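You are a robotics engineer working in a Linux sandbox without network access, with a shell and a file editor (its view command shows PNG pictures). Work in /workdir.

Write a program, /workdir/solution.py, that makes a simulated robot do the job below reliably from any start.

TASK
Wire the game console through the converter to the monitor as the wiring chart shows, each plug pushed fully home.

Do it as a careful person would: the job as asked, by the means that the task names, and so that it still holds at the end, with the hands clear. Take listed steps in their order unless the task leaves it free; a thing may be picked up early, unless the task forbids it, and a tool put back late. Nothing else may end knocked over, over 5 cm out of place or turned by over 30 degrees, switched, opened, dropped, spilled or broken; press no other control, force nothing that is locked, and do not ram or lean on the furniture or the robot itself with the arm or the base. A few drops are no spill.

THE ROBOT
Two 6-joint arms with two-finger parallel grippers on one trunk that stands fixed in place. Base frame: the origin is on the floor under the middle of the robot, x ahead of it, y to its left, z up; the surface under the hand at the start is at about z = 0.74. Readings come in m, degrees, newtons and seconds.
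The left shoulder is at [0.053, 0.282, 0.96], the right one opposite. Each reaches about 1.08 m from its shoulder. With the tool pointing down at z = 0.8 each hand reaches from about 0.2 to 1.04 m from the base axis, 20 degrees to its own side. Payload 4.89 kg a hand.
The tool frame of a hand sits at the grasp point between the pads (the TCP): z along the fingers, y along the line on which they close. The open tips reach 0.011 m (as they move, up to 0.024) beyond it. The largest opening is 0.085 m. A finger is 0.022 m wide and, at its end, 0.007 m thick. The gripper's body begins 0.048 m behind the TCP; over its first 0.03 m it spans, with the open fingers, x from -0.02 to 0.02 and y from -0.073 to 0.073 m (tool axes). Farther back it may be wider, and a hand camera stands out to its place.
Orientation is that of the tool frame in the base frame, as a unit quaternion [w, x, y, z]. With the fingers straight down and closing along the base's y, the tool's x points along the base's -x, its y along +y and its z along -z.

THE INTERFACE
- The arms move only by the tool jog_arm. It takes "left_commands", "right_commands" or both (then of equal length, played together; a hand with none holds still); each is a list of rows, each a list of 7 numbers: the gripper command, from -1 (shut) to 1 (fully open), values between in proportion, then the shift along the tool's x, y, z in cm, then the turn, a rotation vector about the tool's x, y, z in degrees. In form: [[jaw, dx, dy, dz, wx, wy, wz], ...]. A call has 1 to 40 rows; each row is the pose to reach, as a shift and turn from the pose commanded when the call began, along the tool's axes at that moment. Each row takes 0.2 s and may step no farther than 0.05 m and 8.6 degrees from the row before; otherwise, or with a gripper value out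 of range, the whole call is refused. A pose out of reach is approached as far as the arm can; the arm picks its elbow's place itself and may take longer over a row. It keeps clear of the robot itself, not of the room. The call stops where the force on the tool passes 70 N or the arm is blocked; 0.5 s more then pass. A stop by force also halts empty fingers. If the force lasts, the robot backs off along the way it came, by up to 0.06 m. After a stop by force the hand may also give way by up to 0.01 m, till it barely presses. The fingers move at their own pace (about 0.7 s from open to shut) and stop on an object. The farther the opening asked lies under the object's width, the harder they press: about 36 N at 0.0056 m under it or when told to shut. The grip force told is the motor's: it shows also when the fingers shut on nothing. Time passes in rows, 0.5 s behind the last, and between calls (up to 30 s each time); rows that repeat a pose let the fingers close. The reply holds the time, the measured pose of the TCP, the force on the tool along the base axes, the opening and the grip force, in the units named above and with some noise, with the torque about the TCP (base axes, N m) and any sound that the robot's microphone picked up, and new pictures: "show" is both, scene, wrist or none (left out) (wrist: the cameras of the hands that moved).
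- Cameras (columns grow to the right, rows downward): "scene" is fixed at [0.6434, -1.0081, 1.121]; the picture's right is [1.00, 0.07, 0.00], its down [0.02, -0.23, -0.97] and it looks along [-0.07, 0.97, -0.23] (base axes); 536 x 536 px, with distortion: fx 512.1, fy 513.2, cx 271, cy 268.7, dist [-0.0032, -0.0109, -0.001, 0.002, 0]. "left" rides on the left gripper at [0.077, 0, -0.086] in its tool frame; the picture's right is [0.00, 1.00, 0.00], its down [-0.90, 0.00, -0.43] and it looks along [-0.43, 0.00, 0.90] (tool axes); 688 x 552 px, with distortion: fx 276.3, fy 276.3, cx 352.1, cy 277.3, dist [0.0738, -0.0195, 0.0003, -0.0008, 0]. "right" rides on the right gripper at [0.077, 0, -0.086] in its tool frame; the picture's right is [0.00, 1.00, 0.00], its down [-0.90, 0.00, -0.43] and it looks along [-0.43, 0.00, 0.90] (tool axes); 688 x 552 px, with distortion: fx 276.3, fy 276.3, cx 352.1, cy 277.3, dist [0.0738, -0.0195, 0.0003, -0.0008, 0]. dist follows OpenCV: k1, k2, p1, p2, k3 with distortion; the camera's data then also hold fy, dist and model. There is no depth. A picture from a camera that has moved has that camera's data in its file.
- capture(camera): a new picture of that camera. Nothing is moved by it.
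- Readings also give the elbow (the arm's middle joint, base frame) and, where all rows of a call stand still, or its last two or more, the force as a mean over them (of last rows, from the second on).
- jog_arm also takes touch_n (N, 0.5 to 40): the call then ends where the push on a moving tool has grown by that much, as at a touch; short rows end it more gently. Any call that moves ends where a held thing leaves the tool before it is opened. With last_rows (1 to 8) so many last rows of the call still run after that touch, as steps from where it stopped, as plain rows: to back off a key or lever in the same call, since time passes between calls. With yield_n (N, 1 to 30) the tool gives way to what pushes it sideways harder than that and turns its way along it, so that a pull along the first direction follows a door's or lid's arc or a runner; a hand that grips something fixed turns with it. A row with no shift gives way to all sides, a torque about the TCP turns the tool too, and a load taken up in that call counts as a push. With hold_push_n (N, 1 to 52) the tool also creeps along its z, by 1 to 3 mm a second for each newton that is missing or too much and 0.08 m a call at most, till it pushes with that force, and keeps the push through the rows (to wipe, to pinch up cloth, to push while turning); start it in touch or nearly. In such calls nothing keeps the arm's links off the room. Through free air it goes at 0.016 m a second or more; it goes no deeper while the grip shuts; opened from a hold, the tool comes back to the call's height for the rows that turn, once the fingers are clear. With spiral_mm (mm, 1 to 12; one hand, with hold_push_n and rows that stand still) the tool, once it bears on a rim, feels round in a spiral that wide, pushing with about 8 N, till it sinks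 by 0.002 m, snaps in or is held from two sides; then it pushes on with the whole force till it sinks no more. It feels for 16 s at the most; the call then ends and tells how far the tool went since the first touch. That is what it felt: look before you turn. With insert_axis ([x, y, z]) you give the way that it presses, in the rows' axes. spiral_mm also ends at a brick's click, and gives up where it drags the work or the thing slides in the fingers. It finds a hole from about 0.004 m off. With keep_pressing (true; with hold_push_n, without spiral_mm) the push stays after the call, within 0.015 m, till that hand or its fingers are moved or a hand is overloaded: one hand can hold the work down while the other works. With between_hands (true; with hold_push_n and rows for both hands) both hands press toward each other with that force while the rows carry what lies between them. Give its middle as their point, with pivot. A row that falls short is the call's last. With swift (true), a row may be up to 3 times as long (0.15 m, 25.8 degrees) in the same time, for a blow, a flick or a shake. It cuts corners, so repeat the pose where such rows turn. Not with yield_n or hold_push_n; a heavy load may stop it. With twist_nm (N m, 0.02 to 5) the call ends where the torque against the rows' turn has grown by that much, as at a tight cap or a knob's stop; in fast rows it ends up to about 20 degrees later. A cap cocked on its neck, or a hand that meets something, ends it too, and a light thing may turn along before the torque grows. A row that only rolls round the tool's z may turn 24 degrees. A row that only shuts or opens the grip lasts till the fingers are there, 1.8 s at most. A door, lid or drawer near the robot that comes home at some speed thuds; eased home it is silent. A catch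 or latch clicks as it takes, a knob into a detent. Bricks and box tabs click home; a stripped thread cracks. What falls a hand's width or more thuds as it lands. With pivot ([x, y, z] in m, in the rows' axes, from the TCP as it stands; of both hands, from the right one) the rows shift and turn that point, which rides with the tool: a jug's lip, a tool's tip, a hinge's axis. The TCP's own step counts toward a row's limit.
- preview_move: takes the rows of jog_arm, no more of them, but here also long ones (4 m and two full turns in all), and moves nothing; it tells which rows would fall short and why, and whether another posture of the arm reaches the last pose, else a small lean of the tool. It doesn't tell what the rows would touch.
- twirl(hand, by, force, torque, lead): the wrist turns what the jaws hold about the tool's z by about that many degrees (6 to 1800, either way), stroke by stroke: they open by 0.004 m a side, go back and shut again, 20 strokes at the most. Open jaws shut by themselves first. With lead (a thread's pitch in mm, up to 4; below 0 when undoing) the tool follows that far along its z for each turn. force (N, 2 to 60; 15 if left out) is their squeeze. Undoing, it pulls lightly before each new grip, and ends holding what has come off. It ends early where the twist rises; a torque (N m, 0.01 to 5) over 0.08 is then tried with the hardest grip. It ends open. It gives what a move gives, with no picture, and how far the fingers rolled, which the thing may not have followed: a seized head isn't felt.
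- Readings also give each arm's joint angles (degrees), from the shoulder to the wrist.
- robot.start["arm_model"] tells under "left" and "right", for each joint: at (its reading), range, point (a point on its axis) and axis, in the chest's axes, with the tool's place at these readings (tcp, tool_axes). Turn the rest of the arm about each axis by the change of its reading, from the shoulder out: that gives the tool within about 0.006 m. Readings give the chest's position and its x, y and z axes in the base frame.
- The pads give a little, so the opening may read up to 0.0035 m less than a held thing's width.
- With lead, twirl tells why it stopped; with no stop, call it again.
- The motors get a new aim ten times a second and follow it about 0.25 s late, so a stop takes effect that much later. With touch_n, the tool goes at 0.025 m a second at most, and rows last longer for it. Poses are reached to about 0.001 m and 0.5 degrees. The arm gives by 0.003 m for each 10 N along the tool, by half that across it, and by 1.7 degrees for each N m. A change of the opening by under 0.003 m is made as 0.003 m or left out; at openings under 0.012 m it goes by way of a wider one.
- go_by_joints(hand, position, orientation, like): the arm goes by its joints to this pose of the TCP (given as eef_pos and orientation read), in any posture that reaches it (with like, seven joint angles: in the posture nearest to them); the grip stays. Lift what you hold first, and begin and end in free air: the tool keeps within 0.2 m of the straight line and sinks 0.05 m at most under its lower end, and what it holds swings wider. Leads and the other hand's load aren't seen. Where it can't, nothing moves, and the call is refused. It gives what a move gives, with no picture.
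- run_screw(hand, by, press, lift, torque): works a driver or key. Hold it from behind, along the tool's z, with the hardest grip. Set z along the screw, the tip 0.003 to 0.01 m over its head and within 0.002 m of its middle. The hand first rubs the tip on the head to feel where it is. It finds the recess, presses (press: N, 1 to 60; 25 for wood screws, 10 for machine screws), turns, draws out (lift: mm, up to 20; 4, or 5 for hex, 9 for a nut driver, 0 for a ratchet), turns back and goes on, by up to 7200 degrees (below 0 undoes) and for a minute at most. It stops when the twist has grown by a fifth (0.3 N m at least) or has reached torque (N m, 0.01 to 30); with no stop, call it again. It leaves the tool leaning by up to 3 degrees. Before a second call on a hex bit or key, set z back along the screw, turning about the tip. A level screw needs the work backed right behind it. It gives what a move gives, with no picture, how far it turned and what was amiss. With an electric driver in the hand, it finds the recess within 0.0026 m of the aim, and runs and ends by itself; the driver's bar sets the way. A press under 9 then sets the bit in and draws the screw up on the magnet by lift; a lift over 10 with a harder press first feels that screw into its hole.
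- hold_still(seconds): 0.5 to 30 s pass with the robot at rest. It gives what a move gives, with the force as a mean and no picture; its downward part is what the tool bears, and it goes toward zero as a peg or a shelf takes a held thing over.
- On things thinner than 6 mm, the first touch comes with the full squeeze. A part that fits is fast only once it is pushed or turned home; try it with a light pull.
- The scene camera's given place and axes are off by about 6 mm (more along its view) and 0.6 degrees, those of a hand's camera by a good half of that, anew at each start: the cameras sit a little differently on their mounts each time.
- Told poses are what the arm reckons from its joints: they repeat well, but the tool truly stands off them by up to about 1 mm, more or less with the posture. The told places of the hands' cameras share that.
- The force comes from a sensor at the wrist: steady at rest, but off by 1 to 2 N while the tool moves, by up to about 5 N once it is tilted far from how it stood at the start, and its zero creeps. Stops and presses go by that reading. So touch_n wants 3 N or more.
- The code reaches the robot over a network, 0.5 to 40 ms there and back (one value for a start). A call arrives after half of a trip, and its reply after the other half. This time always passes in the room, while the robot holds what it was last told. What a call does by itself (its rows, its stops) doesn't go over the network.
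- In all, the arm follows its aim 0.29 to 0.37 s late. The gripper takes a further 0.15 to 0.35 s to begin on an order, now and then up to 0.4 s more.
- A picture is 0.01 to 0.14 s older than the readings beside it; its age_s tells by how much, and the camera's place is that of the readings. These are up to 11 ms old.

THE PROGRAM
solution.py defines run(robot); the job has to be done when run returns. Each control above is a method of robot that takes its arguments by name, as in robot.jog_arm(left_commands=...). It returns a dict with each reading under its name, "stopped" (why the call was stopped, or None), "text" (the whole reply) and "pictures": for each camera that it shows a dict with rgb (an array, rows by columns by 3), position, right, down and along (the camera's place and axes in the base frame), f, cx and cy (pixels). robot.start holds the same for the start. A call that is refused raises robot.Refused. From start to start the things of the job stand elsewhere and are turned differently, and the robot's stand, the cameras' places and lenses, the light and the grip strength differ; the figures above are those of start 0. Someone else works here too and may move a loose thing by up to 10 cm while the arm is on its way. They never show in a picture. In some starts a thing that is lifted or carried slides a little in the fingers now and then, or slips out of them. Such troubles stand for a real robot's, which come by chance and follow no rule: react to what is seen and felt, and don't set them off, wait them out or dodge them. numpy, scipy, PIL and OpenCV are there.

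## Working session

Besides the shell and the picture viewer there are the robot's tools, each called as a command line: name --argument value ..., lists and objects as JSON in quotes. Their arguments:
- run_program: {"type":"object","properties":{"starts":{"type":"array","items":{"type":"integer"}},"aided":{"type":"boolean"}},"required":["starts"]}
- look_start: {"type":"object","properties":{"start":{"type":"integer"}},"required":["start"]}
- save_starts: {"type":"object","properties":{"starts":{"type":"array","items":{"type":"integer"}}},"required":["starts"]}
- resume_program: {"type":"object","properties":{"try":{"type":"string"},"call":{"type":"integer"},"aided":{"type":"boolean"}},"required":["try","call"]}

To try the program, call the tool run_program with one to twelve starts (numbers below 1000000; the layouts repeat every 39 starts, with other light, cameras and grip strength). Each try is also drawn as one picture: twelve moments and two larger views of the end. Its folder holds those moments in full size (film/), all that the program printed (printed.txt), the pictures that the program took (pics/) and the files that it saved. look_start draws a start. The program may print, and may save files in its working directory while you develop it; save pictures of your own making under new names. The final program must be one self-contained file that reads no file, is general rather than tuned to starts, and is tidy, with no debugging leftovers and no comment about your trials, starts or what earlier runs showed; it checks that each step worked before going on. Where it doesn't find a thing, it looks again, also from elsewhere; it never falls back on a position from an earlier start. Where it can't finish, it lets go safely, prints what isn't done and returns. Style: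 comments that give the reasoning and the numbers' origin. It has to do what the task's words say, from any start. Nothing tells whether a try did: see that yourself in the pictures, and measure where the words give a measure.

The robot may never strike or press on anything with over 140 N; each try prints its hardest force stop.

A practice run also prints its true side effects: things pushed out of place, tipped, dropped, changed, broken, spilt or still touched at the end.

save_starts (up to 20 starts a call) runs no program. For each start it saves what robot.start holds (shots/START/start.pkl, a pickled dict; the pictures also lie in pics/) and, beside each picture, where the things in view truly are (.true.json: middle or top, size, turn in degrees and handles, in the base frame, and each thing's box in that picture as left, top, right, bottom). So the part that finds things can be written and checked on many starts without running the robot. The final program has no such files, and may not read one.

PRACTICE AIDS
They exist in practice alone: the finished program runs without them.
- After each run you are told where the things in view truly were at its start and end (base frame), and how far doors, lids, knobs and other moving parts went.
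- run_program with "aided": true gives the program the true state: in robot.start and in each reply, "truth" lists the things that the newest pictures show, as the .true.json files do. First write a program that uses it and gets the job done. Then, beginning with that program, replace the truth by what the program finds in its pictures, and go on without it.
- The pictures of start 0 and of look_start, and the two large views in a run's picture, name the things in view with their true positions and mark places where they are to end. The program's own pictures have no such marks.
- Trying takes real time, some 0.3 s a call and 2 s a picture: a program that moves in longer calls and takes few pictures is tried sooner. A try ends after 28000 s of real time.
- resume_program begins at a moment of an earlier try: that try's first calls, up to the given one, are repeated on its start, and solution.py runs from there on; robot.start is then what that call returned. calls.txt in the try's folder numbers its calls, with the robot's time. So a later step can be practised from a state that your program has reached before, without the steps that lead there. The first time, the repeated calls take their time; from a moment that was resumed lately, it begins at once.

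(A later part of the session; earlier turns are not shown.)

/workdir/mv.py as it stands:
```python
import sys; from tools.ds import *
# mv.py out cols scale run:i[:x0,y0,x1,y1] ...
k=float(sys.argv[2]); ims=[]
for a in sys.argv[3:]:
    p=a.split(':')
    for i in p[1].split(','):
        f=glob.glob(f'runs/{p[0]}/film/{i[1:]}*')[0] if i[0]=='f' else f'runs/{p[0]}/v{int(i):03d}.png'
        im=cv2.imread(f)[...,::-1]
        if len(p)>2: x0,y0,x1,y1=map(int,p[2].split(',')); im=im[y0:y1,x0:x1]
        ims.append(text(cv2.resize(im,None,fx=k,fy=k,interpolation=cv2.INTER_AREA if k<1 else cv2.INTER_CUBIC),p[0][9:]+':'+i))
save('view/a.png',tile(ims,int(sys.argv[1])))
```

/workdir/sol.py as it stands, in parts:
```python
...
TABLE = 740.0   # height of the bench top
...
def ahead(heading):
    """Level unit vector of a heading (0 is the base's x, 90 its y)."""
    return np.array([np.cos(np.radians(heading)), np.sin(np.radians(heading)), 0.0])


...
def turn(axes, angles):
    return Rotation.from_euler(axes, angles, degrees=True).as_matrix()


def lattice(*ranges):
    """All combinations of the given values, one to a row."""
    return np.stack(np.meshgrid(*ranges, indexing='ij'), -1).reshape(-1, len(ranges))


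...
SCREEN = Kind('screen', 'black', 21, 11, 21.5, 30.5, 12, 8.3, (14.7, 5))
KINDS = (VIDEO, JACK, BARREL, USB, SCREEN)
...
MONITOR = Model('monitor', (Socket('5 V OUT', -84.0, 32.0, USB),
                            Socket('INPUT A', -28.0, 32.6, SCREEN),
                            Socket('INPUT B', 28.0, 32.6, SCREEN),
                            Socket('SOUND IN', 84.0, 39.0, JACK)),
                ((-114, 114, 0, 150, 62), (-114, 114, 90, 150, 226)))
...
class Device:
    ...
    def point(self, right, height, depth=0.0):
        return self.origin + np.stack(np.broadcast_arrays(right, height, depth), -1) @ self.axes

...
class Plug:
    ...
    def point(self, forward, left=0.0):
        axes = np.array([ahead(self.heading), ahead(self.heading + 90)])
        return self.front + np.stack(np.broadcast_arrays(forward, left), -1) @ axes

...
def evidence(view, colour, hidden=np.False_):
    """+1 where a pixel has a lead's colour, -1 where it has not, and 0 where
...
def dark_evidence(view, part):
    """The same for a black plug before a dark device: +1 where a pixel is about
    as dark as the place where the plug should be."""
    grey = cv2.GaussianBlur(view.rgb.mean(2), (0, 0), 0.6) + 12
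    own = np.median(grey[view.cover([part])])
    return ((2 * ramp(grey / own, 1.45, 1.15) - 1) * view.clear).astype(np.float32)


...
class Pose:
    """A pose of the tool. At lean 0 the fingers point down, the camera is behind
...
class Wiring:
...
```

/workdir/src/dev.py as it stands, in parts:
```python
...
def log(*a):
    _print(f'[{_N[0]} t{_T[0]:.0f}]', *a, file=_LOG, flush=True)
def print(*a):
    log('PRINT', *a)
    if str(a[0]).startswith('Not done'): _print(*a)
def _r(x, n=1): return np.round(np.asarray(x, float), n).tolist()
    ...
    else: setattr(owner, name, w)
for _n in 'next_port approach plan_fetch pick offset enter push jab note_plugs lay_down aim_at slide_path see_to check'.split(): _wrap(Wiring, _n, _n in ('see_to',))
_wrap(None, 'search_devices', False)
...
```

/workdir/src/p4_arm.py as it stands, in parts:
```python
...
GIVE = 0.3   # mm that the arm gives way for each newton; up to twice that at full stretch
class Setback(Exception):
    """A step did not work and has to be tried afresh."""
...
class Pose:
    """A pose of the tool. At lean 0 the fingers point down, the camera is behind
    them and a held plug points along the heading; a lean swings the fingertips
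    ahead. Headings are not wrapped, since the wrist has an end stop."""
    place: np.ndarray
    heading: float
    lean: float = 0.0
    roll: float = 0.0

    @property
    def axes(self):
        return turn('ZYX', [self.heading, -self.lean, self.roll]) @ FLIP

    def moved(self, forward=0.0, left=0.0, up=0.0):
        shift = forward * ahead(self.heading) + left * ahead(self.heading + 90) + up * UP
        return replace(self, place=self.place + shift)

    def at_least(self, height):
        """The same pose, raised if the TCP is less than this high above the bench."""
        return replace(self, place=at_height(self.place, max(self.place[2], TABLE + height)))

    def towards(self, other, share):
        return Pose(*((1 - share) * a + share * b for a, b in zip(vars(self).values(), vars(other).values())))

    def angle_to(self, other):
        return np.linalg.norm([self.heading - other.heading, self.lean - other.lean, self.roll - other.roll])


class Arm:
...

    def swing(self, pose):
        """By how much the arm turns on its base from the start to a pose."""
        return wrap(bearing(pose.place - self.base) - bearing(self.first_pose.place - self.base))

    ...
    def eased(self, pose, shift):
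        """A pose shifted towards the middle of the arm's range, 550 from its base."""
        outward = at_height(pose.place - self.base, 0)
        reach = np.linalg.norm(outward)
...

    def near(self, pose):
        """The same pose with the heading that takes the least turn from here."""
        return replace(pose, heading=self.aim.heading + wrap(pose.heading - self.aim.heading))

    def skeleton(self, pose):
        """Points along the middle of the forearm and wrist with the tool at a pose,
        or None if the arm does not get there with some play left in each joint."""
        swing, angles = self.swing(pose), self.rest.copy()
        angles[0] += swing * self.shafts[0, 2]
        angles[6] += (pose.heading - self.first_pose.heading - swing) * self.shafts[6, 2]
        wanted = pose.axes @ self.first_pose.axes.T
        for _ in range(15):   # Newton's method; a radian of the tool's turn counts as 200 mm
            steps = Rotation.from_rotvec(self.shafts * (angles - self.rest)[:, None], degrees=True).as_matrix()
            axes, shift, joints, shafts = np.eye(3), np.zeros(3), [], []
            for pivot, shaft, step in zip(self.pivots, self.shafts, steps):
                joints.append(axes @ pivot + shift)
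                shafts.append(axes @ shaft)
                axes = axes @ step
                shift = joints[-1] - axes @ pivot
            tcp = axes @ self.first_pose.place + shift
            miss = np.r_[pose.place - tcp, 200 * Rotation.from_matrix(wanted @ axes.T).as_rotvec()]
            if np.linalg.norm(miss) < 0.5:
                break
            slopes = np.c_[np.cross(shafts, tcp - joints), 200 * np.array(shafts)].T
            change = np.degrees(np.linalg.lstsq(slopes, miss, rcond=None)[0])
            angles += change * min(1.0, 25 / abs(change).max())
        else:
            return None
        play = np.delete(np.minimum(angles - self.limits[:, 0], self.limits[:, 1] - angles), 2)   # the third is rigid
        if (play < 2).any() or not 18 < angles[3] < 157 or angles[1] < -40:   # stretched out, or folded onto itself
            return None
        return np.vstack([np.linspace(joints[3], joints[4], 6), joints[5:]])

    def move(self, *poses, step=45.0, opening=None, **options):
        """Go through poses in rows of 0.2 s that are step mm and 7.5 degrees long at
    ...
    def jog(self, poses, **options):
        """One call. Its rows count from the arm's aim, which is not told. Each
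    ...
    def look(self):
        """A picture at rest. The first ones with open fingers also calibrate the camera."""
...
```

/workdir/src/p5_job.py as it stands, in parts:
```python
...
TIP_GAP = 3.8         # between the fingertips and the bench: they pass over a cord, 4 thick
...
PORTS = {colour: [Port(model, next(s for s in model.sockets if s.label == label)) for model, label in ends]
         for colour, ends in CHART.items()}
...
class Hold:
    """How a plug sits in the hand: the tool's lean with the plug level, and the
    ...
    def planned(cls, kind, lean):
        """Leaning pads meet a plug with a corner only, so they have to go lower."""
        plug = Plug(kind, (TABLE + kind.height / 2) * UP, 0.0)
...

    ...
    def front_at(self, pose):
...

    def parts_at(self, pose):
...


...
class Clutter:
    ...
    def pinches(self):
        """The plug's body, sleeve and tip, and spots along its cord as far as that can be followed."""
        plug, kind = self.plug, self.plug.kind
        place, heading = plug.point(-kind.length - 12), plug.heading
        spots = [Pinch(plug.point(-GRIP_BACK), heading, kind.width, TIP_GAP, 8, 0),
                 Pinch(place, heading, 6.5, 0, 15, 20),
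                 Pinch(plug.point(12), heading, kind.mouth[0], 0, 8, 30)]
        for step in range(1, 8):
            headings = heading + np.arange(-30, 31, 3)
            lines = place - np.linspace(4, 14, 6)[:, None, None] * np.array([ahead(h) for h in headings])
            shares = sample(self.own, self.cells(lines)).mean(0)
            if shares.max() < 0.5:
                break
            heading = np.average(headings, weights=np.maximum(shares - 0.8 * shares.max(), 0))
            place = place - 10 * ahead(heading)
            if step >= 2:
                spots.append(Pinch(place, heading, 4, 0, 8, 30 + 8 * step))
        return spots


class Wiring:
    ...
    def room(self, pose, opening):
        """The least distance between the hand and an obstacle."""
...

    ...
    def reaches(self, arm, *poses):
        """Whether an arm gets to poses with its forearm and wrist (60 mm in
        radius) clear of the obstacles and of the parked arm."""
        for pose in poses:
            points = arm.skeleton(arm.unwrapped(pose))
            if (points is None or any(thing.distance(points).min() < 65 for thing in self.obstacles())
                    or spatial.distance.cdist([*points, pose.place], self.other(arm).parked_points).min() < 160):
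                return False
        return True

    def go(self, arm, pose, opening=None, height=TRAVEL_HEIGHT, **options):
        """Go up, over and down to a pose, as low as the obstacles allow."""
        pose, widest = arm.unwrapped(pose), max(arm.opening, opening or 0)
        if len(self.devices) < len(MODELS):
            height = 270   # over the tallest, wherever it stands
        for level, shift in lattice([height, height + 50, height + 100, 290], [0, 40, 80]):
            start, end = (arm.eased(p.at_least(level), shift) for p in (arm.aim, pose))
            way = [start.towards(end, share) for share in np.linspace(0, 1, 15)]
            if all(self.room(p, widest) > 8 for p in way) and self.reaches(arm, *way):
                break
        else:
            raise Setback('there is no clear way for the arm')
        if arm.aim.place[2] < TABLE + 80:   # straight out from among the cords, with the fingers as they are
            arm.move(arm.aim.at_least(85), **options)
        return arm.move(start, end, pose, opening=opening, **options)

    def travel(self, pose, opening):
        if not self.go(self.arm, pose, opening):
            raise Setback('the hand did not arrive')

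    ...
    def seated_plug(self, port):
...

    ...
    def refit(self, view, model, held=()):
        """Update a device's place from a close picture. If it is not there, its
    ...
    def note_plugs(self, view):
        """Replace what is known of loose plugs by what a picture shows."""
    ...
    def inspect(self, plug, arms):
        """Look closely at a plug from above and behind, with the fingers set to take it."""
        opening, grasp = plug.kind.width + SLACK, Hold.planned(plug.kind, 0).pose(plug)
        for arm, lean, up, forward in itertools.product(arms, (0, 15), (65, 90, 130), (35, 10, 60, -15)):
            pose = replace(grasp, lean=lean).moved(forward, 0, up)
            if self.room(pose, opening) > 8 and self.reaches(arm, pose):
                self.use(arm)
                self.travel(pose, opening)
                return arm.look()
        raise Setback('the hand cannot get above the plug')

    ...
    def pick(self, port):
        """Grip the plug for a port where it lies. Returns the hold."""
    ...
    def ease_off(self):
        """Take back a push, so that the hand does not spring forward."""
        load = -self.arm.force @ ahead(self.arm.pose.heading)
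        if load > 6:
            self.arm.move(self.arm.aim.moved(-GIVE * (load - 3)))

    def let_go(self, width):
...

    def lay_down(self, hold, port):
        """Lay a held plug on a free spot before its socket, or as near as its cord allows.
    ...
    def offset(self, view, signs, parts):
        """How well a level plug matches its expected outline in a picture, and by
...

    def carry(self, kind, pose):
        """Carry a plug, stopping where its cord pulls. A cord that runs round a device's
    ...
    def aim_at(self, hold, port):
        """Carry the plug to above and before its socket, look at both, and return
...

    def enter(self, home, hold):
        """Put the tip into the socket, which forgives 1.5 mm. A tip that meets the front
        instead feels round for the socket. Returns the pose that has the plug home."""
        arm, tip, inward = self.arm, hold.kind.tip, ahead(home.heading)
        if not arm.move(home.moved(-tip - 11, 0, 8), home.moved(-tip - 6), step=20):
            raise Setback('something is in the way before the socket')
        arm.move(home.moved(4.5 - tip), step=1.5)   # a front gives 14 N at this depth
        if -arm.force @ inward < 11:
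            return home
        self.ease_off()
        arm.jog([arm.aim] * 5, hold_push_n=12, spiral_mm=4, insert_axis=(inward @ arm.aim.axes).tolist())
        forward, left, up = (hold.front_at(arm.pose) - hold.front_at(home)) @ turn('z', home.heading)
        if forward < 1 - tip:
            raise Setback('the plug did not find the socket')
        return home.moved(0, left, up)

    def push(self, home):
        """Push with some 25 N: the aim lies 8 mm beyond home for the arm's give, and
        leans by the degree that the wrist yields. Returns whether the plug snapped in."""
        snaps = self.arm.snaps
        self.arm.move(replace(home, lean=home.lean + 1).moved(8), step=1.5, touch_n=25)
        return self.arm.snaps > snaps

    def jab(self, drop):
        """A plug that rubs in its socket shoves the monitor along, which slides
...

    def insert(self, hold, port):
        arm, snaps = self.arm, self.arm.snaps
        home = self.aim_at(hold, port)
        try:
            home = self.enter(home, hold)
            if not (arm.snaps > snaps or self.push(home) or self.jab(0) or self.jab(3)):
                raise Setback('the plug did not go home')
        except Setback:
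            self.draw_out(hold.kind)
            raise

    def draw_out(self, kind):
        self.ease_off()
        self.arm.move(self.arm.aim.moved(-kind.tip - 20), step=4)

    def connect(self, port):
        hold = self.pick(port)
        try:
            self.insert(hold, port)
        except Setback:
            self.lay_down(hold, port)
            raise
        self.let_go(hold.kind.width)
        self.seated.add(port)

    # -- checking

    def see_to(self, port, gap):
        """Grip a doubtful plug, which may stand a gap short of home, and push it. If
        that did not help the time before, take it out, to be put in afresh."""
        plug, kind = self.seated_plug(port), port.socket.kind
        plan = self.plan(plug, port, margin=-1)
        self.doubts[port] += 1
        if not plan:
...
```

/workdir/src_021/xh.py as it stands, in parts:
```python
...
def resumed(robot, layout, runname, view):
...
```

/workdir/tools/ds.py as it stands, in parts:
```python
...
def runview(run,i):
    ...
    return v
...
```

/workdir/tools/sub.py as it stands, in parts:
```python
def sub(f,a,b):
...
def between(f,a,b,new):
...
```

View /workdir/view/a.png

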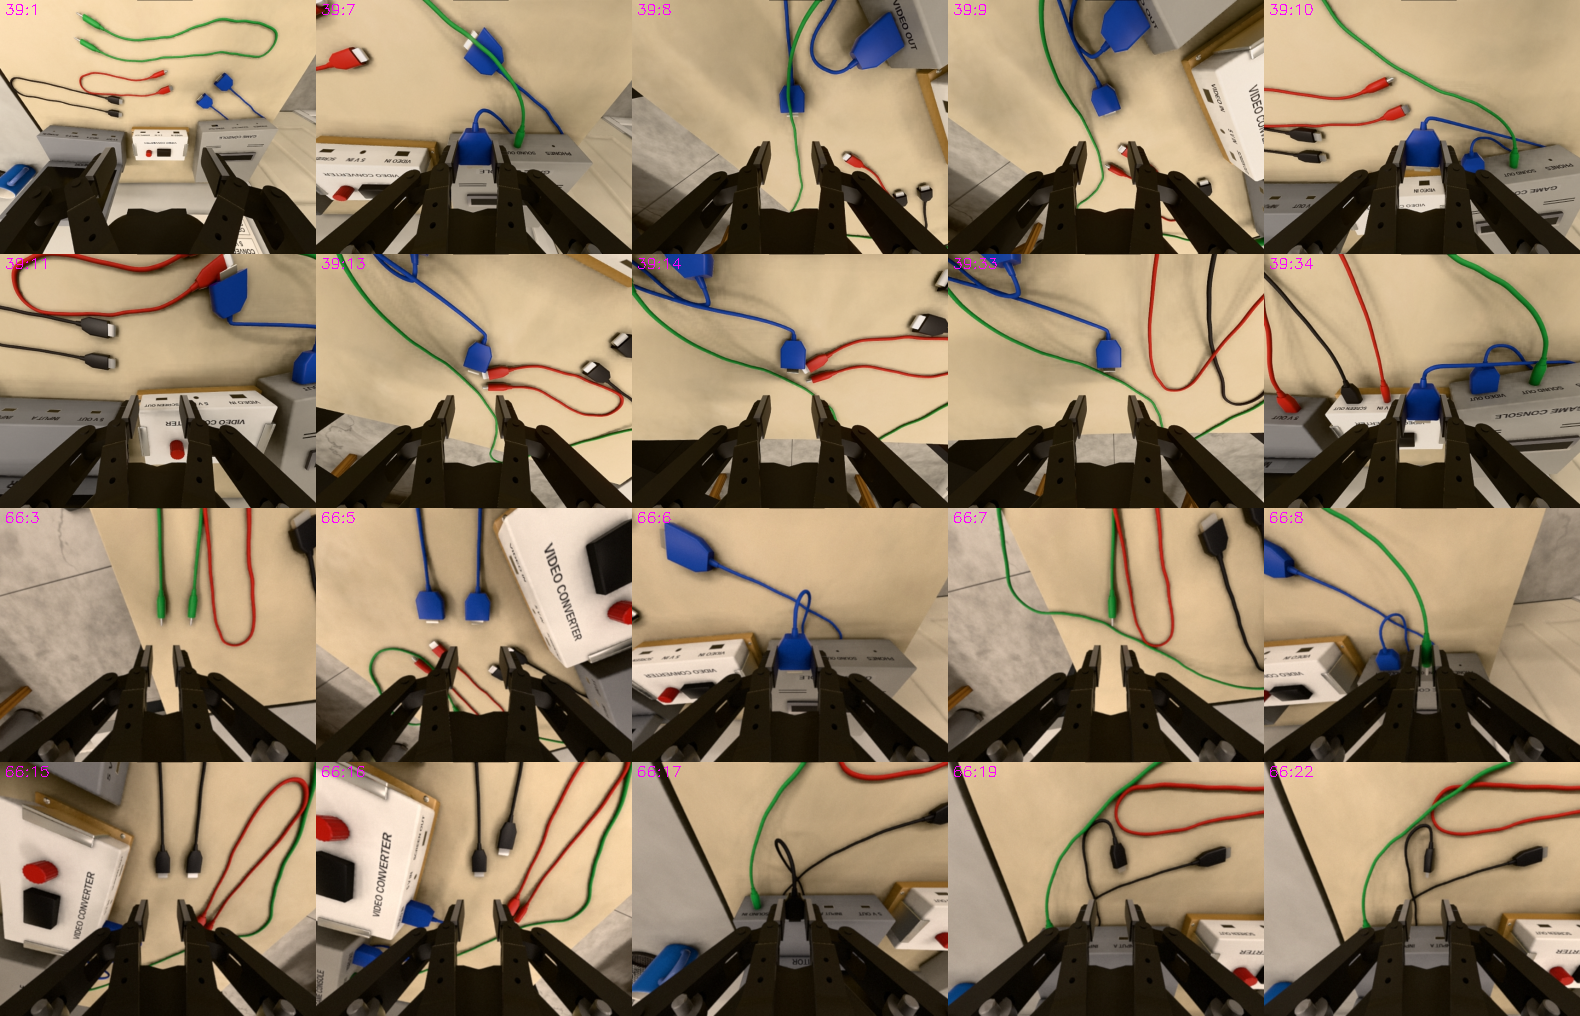

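```bash
cd /workdir; ./lg 024_start66 28 56 150 | grep -v note_pl | cut -c1-140; ./lg 024_start66 102 142 130 | grep -E "offset|pick|approach|T7|PRINT" | grep -v "r [56] T7";  python mv.py 4 1.3 024_start66:6,8,17,20:200,220,500,480 024_start39:18,19,20,28:200,220,500,480; ./lg 024_start39 112 122 130 | grep -v note
```

```text
[28] r 10 T25 P[707,0,766.8] h-78.9 l-0.2 F [0,0,2.1] w 34.0 TOUCH
[28] pick -> H(video l0 [-14,0,19.3])
[29] r 3 T7 P[706,1,823.8] h-78.9 l-0.1 F [-0,0,-1.6] w 34.0 
[30] r 19 T7 P[635,126,838.1] h39.0 l11.8 F [0,0,-0.8] w 34.0 
[31] VIEW 6 aim_at
[31] offset -> (0.65 -0.12 0.19)
[31] refit <console [633,197.0] h39.3 s0.98 v1.00> -> True <console [633,196.7] h39.4 s0.96 v0.46>
[31] aim_at -> P[657,144,793.6] h39.4 l0.0
[32] r 4 P[647,136,793.4] h39.5 l-0.0 F [-0,0,-0.4] w 34.0 
[33] r 9 P[653,140,793.2] h39.4 l-0.8 F [-13,-0,3.6] w 34.0 
[34] r 2 P[653,140,793.0] h39.5 l-0.3 F [-3,0,0.9] w 34.0 
[35] r 5 {'hold_push_n': 12,'spiral_mm': 4,'insert_axis': [-1,0,0.0]} P[653,143,797.0] h39.4 l-1.9 F [-7,-4,-12.5] w 34.0 {'the right tool w
[35] enter -> P[656,145,796.5] h39.4 l0.0
[36] r 9 T25 P[661,150,796.9] h39.4 l0.7 F [-9,-4,-12.9] w 34.0 
[36] push -> False
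[37] r 2 P[661,150,796.5] h39.3 l1.0 F [-3,-4,-13.8] w 34.0 
[38] r 2 P[661,150,796.9] h39.4 l1.1 F [-2,-2,-13.8] w 34.0 
[39] r 2 P[670,157,797.2] h39.5 l0.7 F [-10,-3,-12.7] w 34.0 
[39] jab -> False
[40] r 2 P[669,157,796.5] h39.4 l1.0 F [-4,-3,-13.5] w 34.0 
[41] r 2 P[669,157,795.3] h39.4 l1.1 F [-1,-2,-11.6] w 34.0 
[42] r 2 P[678,165,795.3] h39.8 l1.0 F [-10,-3,-9.9] w 34.0 {'heard': 'snap'} 
[42] jab -> True
[43] r 2 P[678,165,795.2] h39.8 l1.3 F [-4,-2,-10.6] w 34.0 
[44] r 1 P[678,165,795.2] h39.9 l1.4 F [-0,-0,-0.1] w 44.0 
[45] r 1 P[676,163,860.8] h39.9 l1.9 F [0,0,-0.8] w 44.0 SHORT
[46] r 4 P[676,163,860.8] h39.9 l1.9 F [0,0,-0.8] w 44.0 SHORT
[46] next_port -> console SOUND OUT
[47] r 16 P[733,-256,833.8] h-58.3 l0.1 F [-0,0,0.5] w 20.8 
[48] VIEW 7 inspect
[48] clutter <sound [725,-238.7] h-58 s0.80> 1
[48] approach -> (<sound [725,-238.7] h-58 s0.80> H(sound l0 [-15,0,22.1]) False)
[49] r 5 P[717,-226,784.2] h-58.2 l0.1 F [-0,-0,0.2] w 20.8 
[50] r 6 T7 P[717,-226,768.2] h-58.2 l0.1 F [-0,0,0.1] w 20.8 
[51] r 1 P[717,-226,768.1] h-58.2 l0.1 F [-0,0,0.2] w 11.6 
[52] r 10 T25 P[718,-226,767.7] h-58.2 l0.2 F [0,0,1.7] w 11.6 TOUCH
[52] pick -> H(sound l0 [-14,0,22.1])
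[53] r 3 T7 P[716,-225,824.7] h-58.2 l0.1 F [0,0,-0.5] w 11.6 
[54] r 16 T7 P[588,170,840.8] h39.6 l11.5 F [0,0,-0.9] w 11.6 
[55] VIEW 8 aim_at
[55] offset -> (0.47 0.45 -0.23)
[55] search_devices -> <console [593,288.8] h13.0 s0.20 v0.80>
[55] refit <console [633,196.7] h39.4 s0.96 v0.46> -> False <console [633,196.7] h39.4 s0.00 v0.46>
[56] r 3 T10 P[531,123,841.4] h39.7 l0.1 F [0,0,0.1] w 11.6 
[106] approach -> (<screen [741,-53.6] h160 s0.93> H(screen l10 [-14,0,25.6]) False)
[110] pick -> H(screen l10 [-14,0,25.7])
[111] r 3 T7 P[759,-60,824.1] h160.0 l10.2 F [-0,0,-0.7] w 21.2 
[112] r 18 T7 P[931,-173,842.3] h45.1 l12.4 F [0,0,-0.3] w 21.2 
[113] offset -> (0.54 2.65 -0.28)
[119] PRINT monitor INPUT B: the plug slipped in the fingers
[121] approach -> (<screen [856,-181.1] h59 s0.90> H(screen l10 [-14,0,25.6]) False)
[125] pick -> H(screen l10 [-15,-0,25.0])
[126] r 3 T7 P[846,-197,824.3] h58.9 l9.9 F [0,-0,-0.9] w 20.4 
[127] r 4 T7 P[931,-174,840.9] h44.9 l12.2 F [0,-0,-0.2] w 20.4 
[128] offset -> (0.43 4.57 0.05)
[134] PRINT monitor INPUT B: the plug slipped in the fingers
[136] approach -> (<screen [871,-185.3] h38 s0.64> H(screen l10 [-14,0,25.6]) False)
[142] PRINT monitor INPUT B: the fingers did not close on the plug
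[112] r 10 T25 P[762,-111,767.3] h123.1 l-0.0 F [-0,-0,2.2] w 21.2 TOUCH
[112] pick -> H(screen l0 [-15,0,21.8])
[113] r 3 T7 P[760,-111,823.8] h123.1 l0.1 F [0,0,-1.3] w 21.2 
[114] r 14 T7 P[847,-185,841.5] h38.0 l12.2 F [-0,0,-0.5] w 20.8 
[115] VIEW 18 aim_at
[115] offset -> (0.56 -1.13 -0.41)
[115] refit <monitor [865,-135.5] h38.4 s0.98 v0.68> -> True <monitor [867,-135.3] h38.9 s0.97 v0.65>
[115] aim_at -> P[873,-166,796.1] h38.9 l0.0
[116] r 4 P[861,-175,796.0] h38.9 l0.0 F [-0,-0,-1.3] w 20.8 
[117] r 9 P[867,-172,795.4] h38.7 l-0.7 F [-12,-0,-0.5] w 20.8 
[118] r 2 P[866,-172,795.2] h38.8 l-0.3 F [-4,-1,-2.0] w 20.8 
[119] r 5 {'hold_push_n': 12,'spiral_mm': 4,'insert_axis': [-1,0,0.0]} P[867,-170,795.0] h38.5 l-1.3 F [-0,-0,-0.9] w 20.8 it sank
[120] r 9 P[844,-188,795.0] h38.5 l-1.3 F [0,0,-0.9] w 20.8 
[121] r 2 T10 P[844,-187,824.9] h38.5 l-1.3 F [0,-0,-0.6] w 20.8 
[122] r 4 T10 P[787,-235,840.7] h39.0 l0.1 F [0,0,-0.4] w 20.8 
```

View /workdir/view/a.png

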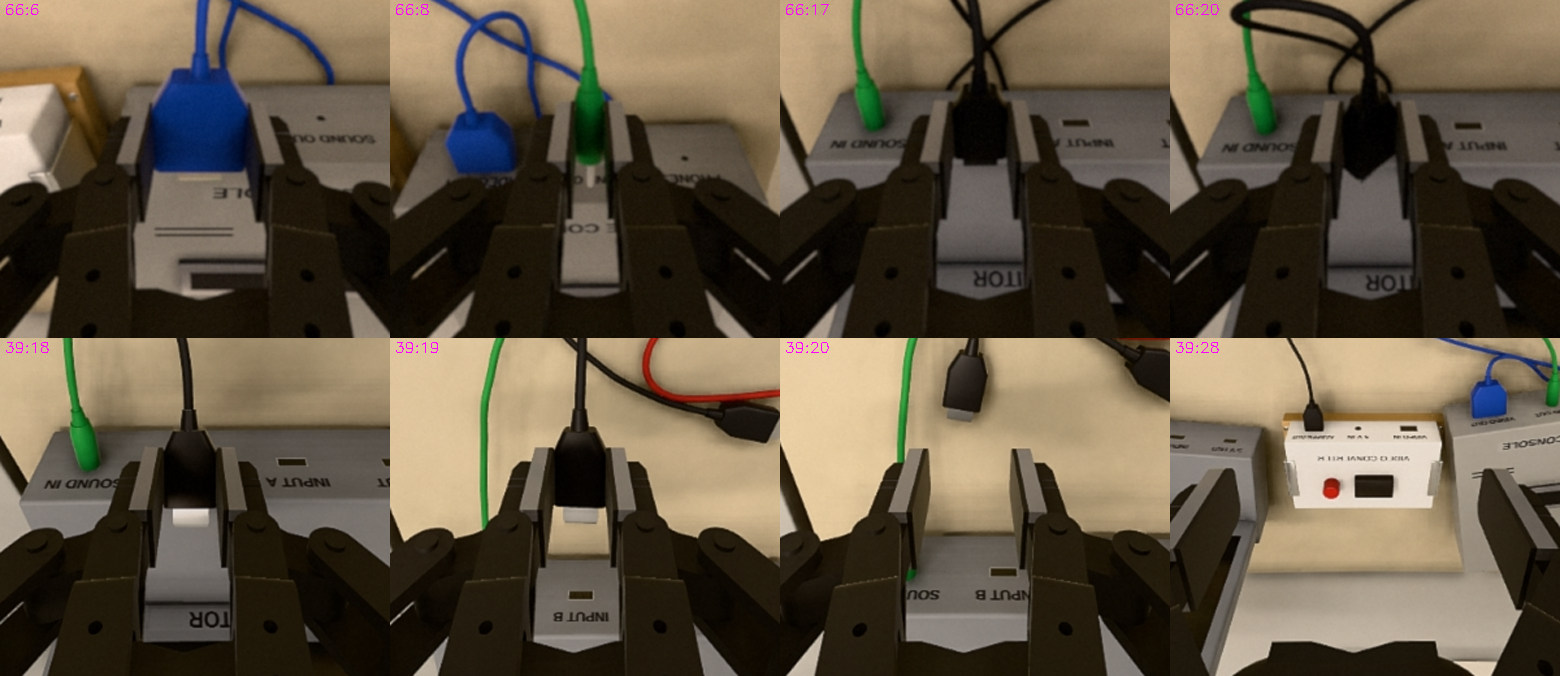

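```bash
cd /workdir; python - <<'E'
import sys; sys.path.insert(0,'tools')
from sub import *
sub('p4_arm.py',"""        \"\"\"Points along the middle of the forearm and wrist with the tool at a pose,
        or None""","""        \"\"\"Points along the middle of the arm's links with the tool at a pose,
        or None""")
sub('p4_arm.py',"        return np.vstack([np.linspace(joints[3], joints[4], 6), joints[5:]])","""        upper = np.linspace(joints[1], joints[3] + joints[1] - joints[0], 6)   # it stands beside the base
        return np.vstack([upper, np.linspace(joints[3], joints[4], 6), joints[5:]])""")
sub('p4_arm.py',"    def near(self, pose):",'''    def within_reach(self, pose):
        """A pose eased by as little as the arm needs."""
        return next((p for p in (self.eased(pose, shift) for shift in (0, 40, 80)) if self.skeleton(p) is not None), pose)

    def near(self, pose):''')
sub('p5_job.py',"""with its forearm and wrist (60 mm in
        radius) clear of the obstacles and of the parked arm.""","""with its links (60 mm in radius) clear of
        the obstacles, and with the berth that the robot gives its other arm.""")
sub('p5_job.py',"parked_points).min() < 160","parked_points).min() < 200")
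between('p5_job.py',"        for level, shift in lattice([height","    def travel(",'''        for level, bulge in lattice([height, height + 50, height + 100, 290], [0, 80, 160]):
            start, end = (arm.within_reach(p.at_least(level)) for p in (arm.aim, pose))
            middle = arm.eased(start.towards(end, 0.5), bulge)
            way = [p.towards(middle, share) for p in (start, end) for share in np.linspace(0, 1, 8)]
            if all(self.room(p, widest) > 8 for p in way) and self.reaches(arm, *way):
                break
        else:
            raise Setback('there is no clear way for the arm')
        if arm.aim.place[2] < TABLE + 80:   # straight out from among the cords, with the fingers as they are
            arm.move(arm.aim.at_least(85), **options)
        return arm.move(start, *([middle] if bulge else []), end, pose, opening=opening, **options)

''')
sub('p5_job.py',"""        for arm, lean, up, forward in itertools.product(arms, (0, 15), (65, 90, 130), (35, 10, 60, -15)):
            pose = replace(grasp, lean=lean).moved(forward, 0, up)""","""        for left, arm, lean, up, forward in itertools.product((0, 40, -40, 80, -80), arms, (0, 15),
                                                              (65, 90, 130), (35, 10, 60, -15)):
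            pose = replace(grasp, lean=lean).moved(forward, left, up)""")
sub('p5_job.py',"kind.width, TIP_GAP, 8, 0)","kind.width, TIP_GAP, 15 if kind.round else 8, 0)")
between('p5_job.py',"    def enter(self","    def push(self",'''    def miss(self, hold, port):
        """How far the held plug stands ahead of, to the left of and above its home."""
        home = self.seated_plug(port)
        return (hold.front_at(self.arm.pose) - home.front) @ turn('z', home.heading)

    def feel_round(self, hold, port, home):
        """Let a tip that has met the front find the socket. Returns the pose that has it home."""
        arm = self.arm
        self.ease_off()
        arm.jog([arm.aim] * 5, hold_push_n=12, spiral_mm=4, insert_axis=(ahead(home.heading) @ arm.aim.axes).tolist())
        forward, left, up = self.miss(hold, port)
        if 'sank' in str(arm.reply['stopped']):
            return home.moved(0, left, up)
        if forward < 2 - hold.kind.tip:
            raise Setback('the plug did not find the socket')
        return home   # it was in the socket all along

''')
between('p5_job.py',"    def insert(self","    def draw_out(self",'''    def insert(self, hold, port, home):
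        """Put the tip into the socket, which forgives 1.5 mm, and push the plug home."""
        arm, tip, snaps = self.arm, hold.kind.tip, self.arm.snaps
        if not arm.move(home.moved(-tip - 11, 0, 8), home.moved(-tip - 6), step=20):
            raise Setback('something is in the way before the socket')
        arm.move(home.moved(4.5 - tip), step=1.5)
        # A front gives 14 N at this depth. Only the monitor would yield to a full push on it.
        if arm.snaps == snaps and (port.model is not MONITOR or arm.load < 11):
            self.push(home)
        if arm.snaps == snaps and self.miss(hold, port)[0] < 3 - tip:
            self.push(self.feel_round(hold, port, home))
        if not (arm.snaps > snaps or self.jab(0) or self.jab(3)):
            raise Setback('the plug did not go home')

''')
between('p5_job.py',"    def connect(self","    # -- checking",'''    def connect(self, port):
        hold, home = self.pick(port), None
        try:
            home = self.aim_at(hold, port)
            self.insert(hold, port, home)
        except Setback:
            if home:
                self.draw_out(hold.kind)
            self.lay_down(hold, port)
            raise
        device, shoved = self.devices[port.model], self.miss(hold, port)[0]
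        if shoved > 3:
            device.origin = device.point(0, 0, shoved)
        self.let_go(hold.kind.width)
        self.seated.add(port)

''')
sub('p5_job.py','''        load = -self.arm.force @ ahead(self.arm.pose.heading)
        if load > 6:
            self.arm.move(self.arm.aim.moved(-GIVE * (load - 3)))''','''        if self.arm.load > 6:
            self.arm.move(self.arm.aim.moved(-GIVE * (self.arm.load - 3)))''')
sub('p4_arm.py',"    def swing(self, pose):",'''    @property
    def load(self):
        """How hard the hand pushes along its heading."""
        return -self.force @ ahead(self.pose.heading)

    def swing(self, pose):''')
sub('dev.py','offset enter push','offset feel_round push')
E
cat > src/x8.py <<'E'
def _t(arm, name='screen'):
    arm.look(); T = [t for t in arm.reply.get('truth') or [] if 'plug' in t['name'] and name in t['name']]
    if T:
        t = min(T, key=lambda t: np.linalg.norm(1000 * np.array(t['centre'][:2]) - arm.pose.place[:2])); log('truth', {k: v for k, v in t.items() if k not in ('box', 'name', 'corners')})
def _run(robot):
    J = resumed(robot, 27, '024_start66', 16); J.spared = J.seated; arm = J.arm; port = PORTS['black'][1]
    arm.jaw = 2 * 31 / 85 - 1; _t(arm)
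    v = arm.look(); P = [p for p in J.note_plugs(v) if p.kind is SCREEN]; plug = min(P, key=lambda p: np.linalg.norm(p.front[:2] - [741, -53.6]))
    J.approach = lambda port: (plug, Hold.planned(SCREEN, 10), False)
    hold = J.pick(port); _t(arm)
    arm.move(arm.aim.at_least(100)); _t(arm)
    home = hold.pose(J.seated_plug(port))
    J.carry(SCREEN, replace(home, lean=12).moved(-30, 0, 45)); _t(arm); _t(arm)
    v = arm.look(); held = hold.parts_at(arm.pose); J.offset(v, evidence(v, 'black'), held); J.refit(v, MONITOR, held); log('expected', _r(hold.front_at(arm.pose)))
    home = arm.near(hold.pose(J.seated_plug(port)))
    try: J.insert(hold, port, home)
    except Setback as e: log('SET', e)
    _t(arm)
E
./build.sh src/dev.py src/xh.py src/x8.py
```

```text
(no output)
```

resume_program --try "024_start66" --call 106 --aided true

```text
start 66: the program ran to its end; ended at 321 s after 17 calls; force stops 0; side effects: rig screen b is still touched; picture: runs/026_start66/film.png
truly, at the start (base frame, m): video lead middle [0.647, 0.132, 0.743]; video lead plug middle [0.644, -0.008, 0.747], turned -168.0 degrees; video lead plug middle [0.706, 0.005, 0.747], turned -168.0 degrees; sound lead middle [0.583, -0.051, 0.742]; sound lead plug middle [0.68, -0.252, 0.746], turned -148.0 degrees; sound lead plug middle [0.718, -0.229, 0.746], turned -148.0 degrees; power lead middle [0.747, -0.181, 0.743]; power lead plug middle [0.638, -0.117, 0.746], turned 51.0 degrees; power lead plug middle [0.666, -0.084, 0.745], turned 50.0 degrees; screen lead middle [0.913, -0.133, 0.742]; screen lead plug middle [0.775, -0.104, 0.745], turned 69.0 degrees; screen lead plug middle [0.79, -0.063, 0.745], turned 69.0 degrees; game console middle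 [0.73, 0.276, 0.774], turned -51.0 degrees; light switch rocker middle [0.908, 0.342, 1.193], turned to 7.0 degrees (shut -7.0, open 7.0); door lever middle [0.644, 0.66, 1.021], turned to -0.0 degrees (shut 0.0, open 40.0)
truly, at the end (base frame, m): video lead middle [0.644, 0.129, 0.751]; video lead plug middle [0.72, 0.046, 0.774], turned -45.0 degrees; video lead plug middle [0.677, 0.163, 0.775], turned -48.0 degrees; sound lead middle [0.701, -0.106, 0.749]; sound lead plug middle [1.002, -0.187, 0.774], turned -45.0 degrees; sound lead plug middle [0.64, 0.216, 0.774], turned -49.0 degrees; power lead middle [0.749, -0.171, 0.742]; power lead plug middle [0.646, -0.092, 0.746], turned 47.0 degrees; power lead plug middle [0.666, -0.084, 0.745], turned 50.0 degrees; screen lead middle [0.92, -0.157, 0.748]; screen lead plug middle [0.766, -0.103, 0.745], turned 63.0 degrees; screen lead plug middle [0.96, -0.149, 0.774], turned -44.0 degrees; rig monitor middle [1.003, -0.066, 0.852], turned -44.0 degrees; mug middle [1.294, -0.205, 0.787], turned 175.0 degrees; door lever middle [0.644, 0.66, 1.021], turned to -0.0 degrees (shut 0.0, open 40.0); door middle [0.44, 0.864, 0.999], turned to 0.0 degrees (shut 0.0, open 100.0)
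truly, parts that move: light switch rocker turns from -7 (shut) to 7 (open) degrees: 7 at the start, 7 to 7 on the way, 7 at the end; door lever turns from 0 (shut) to 40 (open) degrees: -0 at the start, -0 to -0 on the way, -0 at the end; door turns from 0 (shut) to 100 (open) degrees: 0 at the start, 0 to 0 on the way, 0 at the end
t 321.4 seated 4
```

```bash
cd /workdir; ./lg 026_start66 0 99 260 | grep -v -E "VIEW|note_pl|refit"
```

```text
[1] truth {'centre': [0.756,-0.059,0.745],'size': [0.021,0.011,0.047],'yaw': 69,'tilt': 90,'foot_top_z': [0.74,0.751]}
[3] r 6 P[759,-60,784.1] h158.9 l10.2 F [-0,0,0.6] w 31.2 
[4] r 5 T7 P[760,-60,768.8] h158.9 l10.2 F [-0,0,0.7] w 31.2 
[5] r 1 P[760,-60,768.7] h158.9 l10.0 F [-0,0,0.5] w 20.8 
[6] r 10 T25 P[760,-60,768.6] h159.0 l9.9 F [0,1,3.6] w 20.8 TOUCH
[6] pick -> H(screen l10 [-15,-0,26.1])
[7] truth {'centre': [0.756,-0.059,0.745],'size': [0.021,0.011,0.047],'yaw': 69,'tilt': 90,'foot_top_z': [0.74,0.751]}
[8] r 3 P[759,-60,839.4] h158.9 l10.0 F [-0,0,-0.4] w 20.8 
[9] truth {'centre': [0.755,-0.059,0.816],'size': [0.021,0.011,0.047],'yaw': 69,'tilt': 90,'foot_top_z': [0.811,0.822]}
[10] r 17 T7 P[932,-173,841.8] h44.9 l11.9 F [0,0,-0.2] w 21.2 
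[11] truth {'centre': [0.936,-0.17,0.819],'size': [0.021,0.011,0.047],'yaw': -45,'tilt': 92,'foot_top_z': [0.812,0.825]}
[12] truth {'centre': [0.936,-0.17,0.819],'size': [0.021,0.011,0.047],'yaw': -45,'tilt': 92,'foot_top_z': [0.813,0.825]}
[13] offset -> (0.54 2.67 -0.35)
[13] expected [946,-159,819.3]
[14] r 4 P[946,-163,797.5] h45.8 l9.8 F [0,-0,-0.2] w 21.2 
[15] r 9 P[952,-156,797.2] h45.8 l9.5 F [-6,0,0.1] w 21.2 
[16] r 9 T25 P[957,-152,797.2] h45.5 l9.5 F [-23,2,1.9] w 20.8 {'heard': 'snap'} 
[16] push -> True
[17] truth {'centre': [0.96,-0.149,0.774],'size': [0.021,0.011,0.047],'yaw': -44,'tilt': 90,'foot_top_z': [0.768,0.78]}
```

```bash
cd /workdir; cat > tools/t31.py <<'E'
import sys,re,glob,collections
import numpy as np
D=collections.defaultdict(list); odd=[]
for f in sorted(sum((glob.glob(f'runs/{a}/log.txt') for a in sys.argv[1:]),[])):
    kind=None; prev=''
    for l in open(f):
        m=re.search(r'pick .*H\((\w+ ?\w*) l(\d+)',l)
        if m: kind=m.group(1); lean=m.group(2)
        m=re.search(r'offset  -> \((\S+) (\S+) (\S+)\)',l)
        if m and 'aim_at' in prev:
            s,x,y=map(float,m.groups()); D[kind].append(x)
            if abs(x)>2 or s<.4: odd.append(f"{f.split('/')[1].replace('_start',':')}:v{prev.split()[3]} {kind} l{lean} s{s} {x}")
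        prev=l
for k,v in D.items(): print(k,len(v),np.percentile(v,[5,25,50,75,95]).round(1))
print('; '.join(odd))
E
python tools/t31.py '021*' '024*'; python mv.py 7 1.4 021_start30:8,10,12,30,32,34:270,250,430,430 021_start14:31,37:270,250,430,430 021_start34:17:270,250,430,430 024_start73:8:270,250,430,430 024_start76:6:270,250,430,430 024_start39:28,29:270,250,430,430
```

```text
sound 29 [-15.1  -0.8  -0.4   0.    1.2]
video 38 [-1.2 -0.6 -0.3  0.   0.4]
screen 43 [-1.3 -0.4  0.   1.4  4.2]
flat power 17 [-1.5 -0.2  0.   0.3  2.2]
round power 16 [-0.9 -0.8 -0.6 -0.2  0.6]
021:11:v3 sound l0 s0.44 7.27; 021:12:v34 screen l0 s0.5 4.29; 021:12:v49 screen l30 s0.39 3.61; 021:14:v31 screen l0 s0.61 -8.21; 021:14:v37 flat power l0 s0.47 6.0; 021:30:v8 sound l0 s0.45 -16.99; 021:30:v10 sound l0 s0.49 -15.02; 021:30:v12 sound l0 s0.48 -15.18; 021:30:v30 screen l0 s0.49 4.32; 021:30:v32 screen l0 s0.49 2.62; 021:30:v34 screen l0 s0.54 -4.11; 021:30:v41 flat power l0 s0.53 -2.12; 024:66:v17 screen l10 s0.54 2.65; 024:66:v20 screen l10 s0.43 4.57; 024:76:v6 screen l0 s0.51 3.7
```

```bash
cd /workdir; python mv.py 8 1.25 021_start11:3:270,250,430,450 021_start12:34,49:270,250,430,450 021_start14:31,37:270,250,430,450 021_start30:8,10,12,30,32,34,41:270,250,430,450 024_start76:6:270,250,430,450 024_start73:8:270,250,430,450  024_start39:28:270,250,430,450 021_start30:36:270,250,430,450; ./lg 024_start73 11 22 120 | grep -v note;  ./lg 024_start39 178 190 120 | grep -v note
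```

```text
[11] VIEW 6 inspect
[11] clutter <sound [253,-354.7] h-87 s0.92> 0
[11] plan_fetch -> (left P[253,-339,767.8] h-87.0 l0.0 11.30 [-1,20,0.0])
[11] PRINT monitor SOUND IN: there is no clear way for the arm
[11] next_port -> monitor 5 V OUT
[12] r 25 P[454,-281,851.2] h79.2 l2.3 F [0,0,0.2] w 26.6 
[13] r 6 P[444,-289,832.3] h108.1 l0.2 F [0,-0,0.5] w 26.6 
[14] VIEW 7 inspect
[14] clutter <flat power [450,-306.3] h109 s0.93> 0
[14] approach -> (<flat power [450,-306.3] h109 s0.93> H(flat power l0 [-15,0,22.7]) False)
[15] r 5 P[455,-320,783.5] h108.8 l0.1 F [-0,0,0.6] w 26.6 
[16] r 5 T7 P[455,-320,767.9] h108.8 l0.1 F [0,-0,0.6] w 26.6 
[17] r 1 P[455,-320,767.9] h108.8 l0.1 F [-0,-0,0.6] w 16.9 
[18] r 10 T25 P[455,-320,767.8] h108.8 l0.1 F [0,-0,2.0] w 16.9 TOUCH
[18] pick -> H(flat power l0 [-14,0,22.8])
[19] r 3 T7 P[454,-320,824.8] h108.8 l0.1 F [0,0,-0.4] w 0.0 the held thing left the tool; the commanded pose is now the
[20] r 17 T7 P[490,-522,842.1] h-2.2 l11.8 F [-0,1,0.4] w 0.0 
[21] r 1 P[490,-521,842.1] h-2.2 l11.8 F [-0,1,0.2] w 26.6 
[22] r 4 P[486,-521,902.1] h-2.2 l11.8 F [-0,0,-0.2] w 26.6 
[22] lay_down -> None
[22] PRINT monitor 5 V OUT: the plug slipped in the fingers
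[22] next_port -> converter VIDEO IN
[178] r 5 P[578,-59,832.0] h167.3 l-0.3 F [0,0,-0.6] w 26.8 
[179] VIEW 27 inspect
[179] clutter <flat power [598,-64.1] h166 s0.94> 0
[179] approach -> (<flat power [598,-64.1] h166 s0.94> H(flat power l0 [-15,0,22.7]) False)
[180] r 5 P[612,-68,783.0] h166.1 l-0.1 F [0,-0,0.7] w 26.8 
[181] r 5 T7 P[613,-67,767.5] h166.1 l-0.1 F [0,0,0.2] w 26.8 
[182] r 1 P[613,-67,767.5] h165.6 l-0.3 F [0,0,0.5] w 17.2 
[183] r 10 T25 P[613,-67,766.2] h165.6 l-0.3 F [1,-0,-0.2] w 16.8 TOUCH
[183] pick -> H(flat power l0 [-15,-0,21.1])
[184] r 3 T7 P[613,-68,804.9] h165.6 l-0.3 F [-0,0,-0.4] w 0.0 the held thing left the tool; the commanded pose is now t
[185] r 19 T7 P[778,-98,839.9] h39.0 l12.1 F [-0,1,-0.4] w 0.0 
[186] r 1 P[778,-99,840.1] h39.1 l12.1 F [-0,0,-0.5] w 26.8 
[187] r 4 P[776,-101,900.0] h39.0 l12.1 F [-0,1,-1.6] w 26.8 
[187] lay_down -> None
[187] PRINT monitor 5 V OUT: the plug slipped in the fingers
[187] next_port -> monitor 5 V OUT
[188] r 6 P[590,-83,1010.3] h45.0 l10.0 F [-0,1,-0.9] w 85.3 
[189] VIEW 28 look_from
[190] r 18 P[578,-50,832.6] h157.7 l-0.0 F [0,0,0.1] w 26.8 
```

View /workdir/view/a.png

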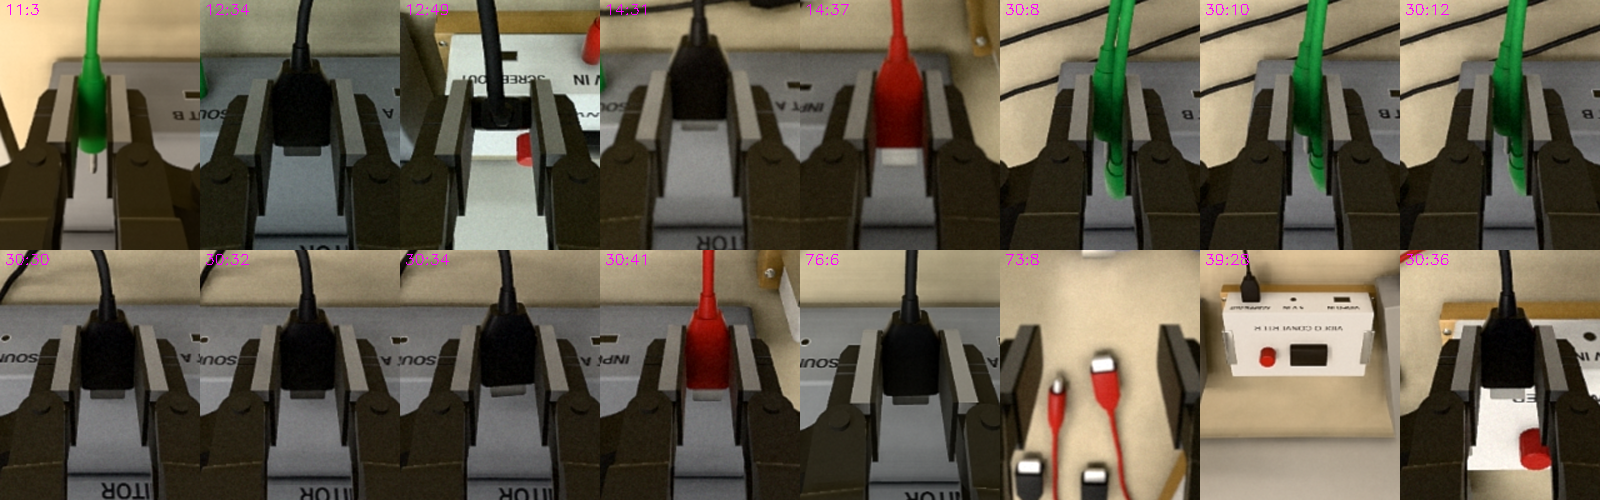

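```bash
cd /workdir; cat > tools/t32.py <<'E'
from ds import *
import re,ast
out=[]
for f in sorted(sum((glob.glob(f'runs/{a}/log.txt') for a in sys.argv[1:]),[])):
    run=f.split('/')[1]; hold=None
    for l in open(f):
        m=re.search(r'pick .*H\((\w+ ?\w*) l(\d+) (\[.*?\])',l)
        if m: hold=Hold(next(k for k in KINDS if k.name==m.group(1)),int(m.group(2)),np.array(ast.literal_eval(m.group(3))))
        m=re.search(r'VIEW (\d+) aim_at',l)
        if m and hold.kind is SCREEN:
            v=runview(run,int(m.group(1))); held=hold.parts_at(Pose(*v.d['pose']))
            a=Wiring.offset(None,v,evidence(v,'black'),held); b=Wiring.offset(None,v,dark_evidence(v,held[0]),held)
            out.append(f"{run[9:]}:{m.group(1)} {a[0]:.2f},{a[1]:.1f} > {b[0]:.2f},{b[1]:.1f}")
print(' | '.join(out))
E
python tools/t32.py '021*' '024*'
```

```text
11:16 0.58,-0.8 > 0.51,-2.4 | 11:22 0.58,-1.2 > 0.40,-1.3 | 12:22 0.59,0.3 > 0.40,0.4 | 12:34 0.50,4.2 > 0.41,0.8 | 12:39 0.54,1.4 > 0.40,-0.5 | 12:41 0.51,1.0 > 0.40,-0.7 | 12:43 0.53,1.5 > 0.43,0.6 | 12:45 0.52,-0.4 > 0.39,-2.8 | 12:47 0.43,0.8 > 0.32,-6.2 | 12:49 0.39,3.6 > 0.30,6.2 | 14:31 0.61,-8.3 > 0.40,-7.4 | 14:46 0.58,-0.6 > 0.42,-0.4 | 14:50 0.56,0.1 > 0.41,0.5 | 20:15 0.56,0.6 > 0.45,0.9 | 20:23 0.59,-0.7 > 0.41,-0.2 | 22:20 0.56,0.4 > 0.51,-0.7 | 22:39 0.59,-0.6 > 0.42,0.3 | 30:30 0.49,4.3 > 0.39,1.3 | 30:32 0.49,2.6 > 0.38,-0.2 | 30:34 0.54,-4.1 > 0.37,-2.1 | 30:36 0.59,-0.1 > 0.41,0.3 | 34:22 0.58,-0.0 > 0.41,1.0 | 34:25 0.59,-0.1 > 0.42,0.5 | 35:13 0.54,0.2 > 0.39,0.7 | 35:15 0.58,-0.1 > 0.41,-0.0 | 36:19 0.58,-0.2 > 0.42,-0.1 | 36:23 0.54,2.0 > 0.47,1.0 | 7:16 0.53,1.9 > 0.46,0.2 | 7:21 0.59,-0.4 > 0.41,-0.3 | 39:18 0.56,-1.1 > 0.27,-2.4 | 39:22 0.50,0.9 > 0.37,-0.3 | 39:25 0.59,-0.7 > 0.42,-0.9 | 51:14 0.51,-0.4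 > 0.42,0.9 | 51:17 0.58,1.5 > 0.39,2.0 | 66:17 0.54,2.6 > 0.48,2.0 | 66:20 0.43,4.5 > 0.45,6.3 | 66:30 0.58,-0.2 > 0.41,-0.0 | 69:17 0.59,-0.0 > 0.38,0.7 | 69:19 0.60,-0.0 > 0.42,0.4 | 73:19 0.50,1.0 > 0.41,0.1 | 73:29 0.58,-0.6 > 0.40,-0.6 | 76:6 0.51,3.6 > 0.41,0.9 | 76:12 0.59,-0.1 > 0.40,0.6
```

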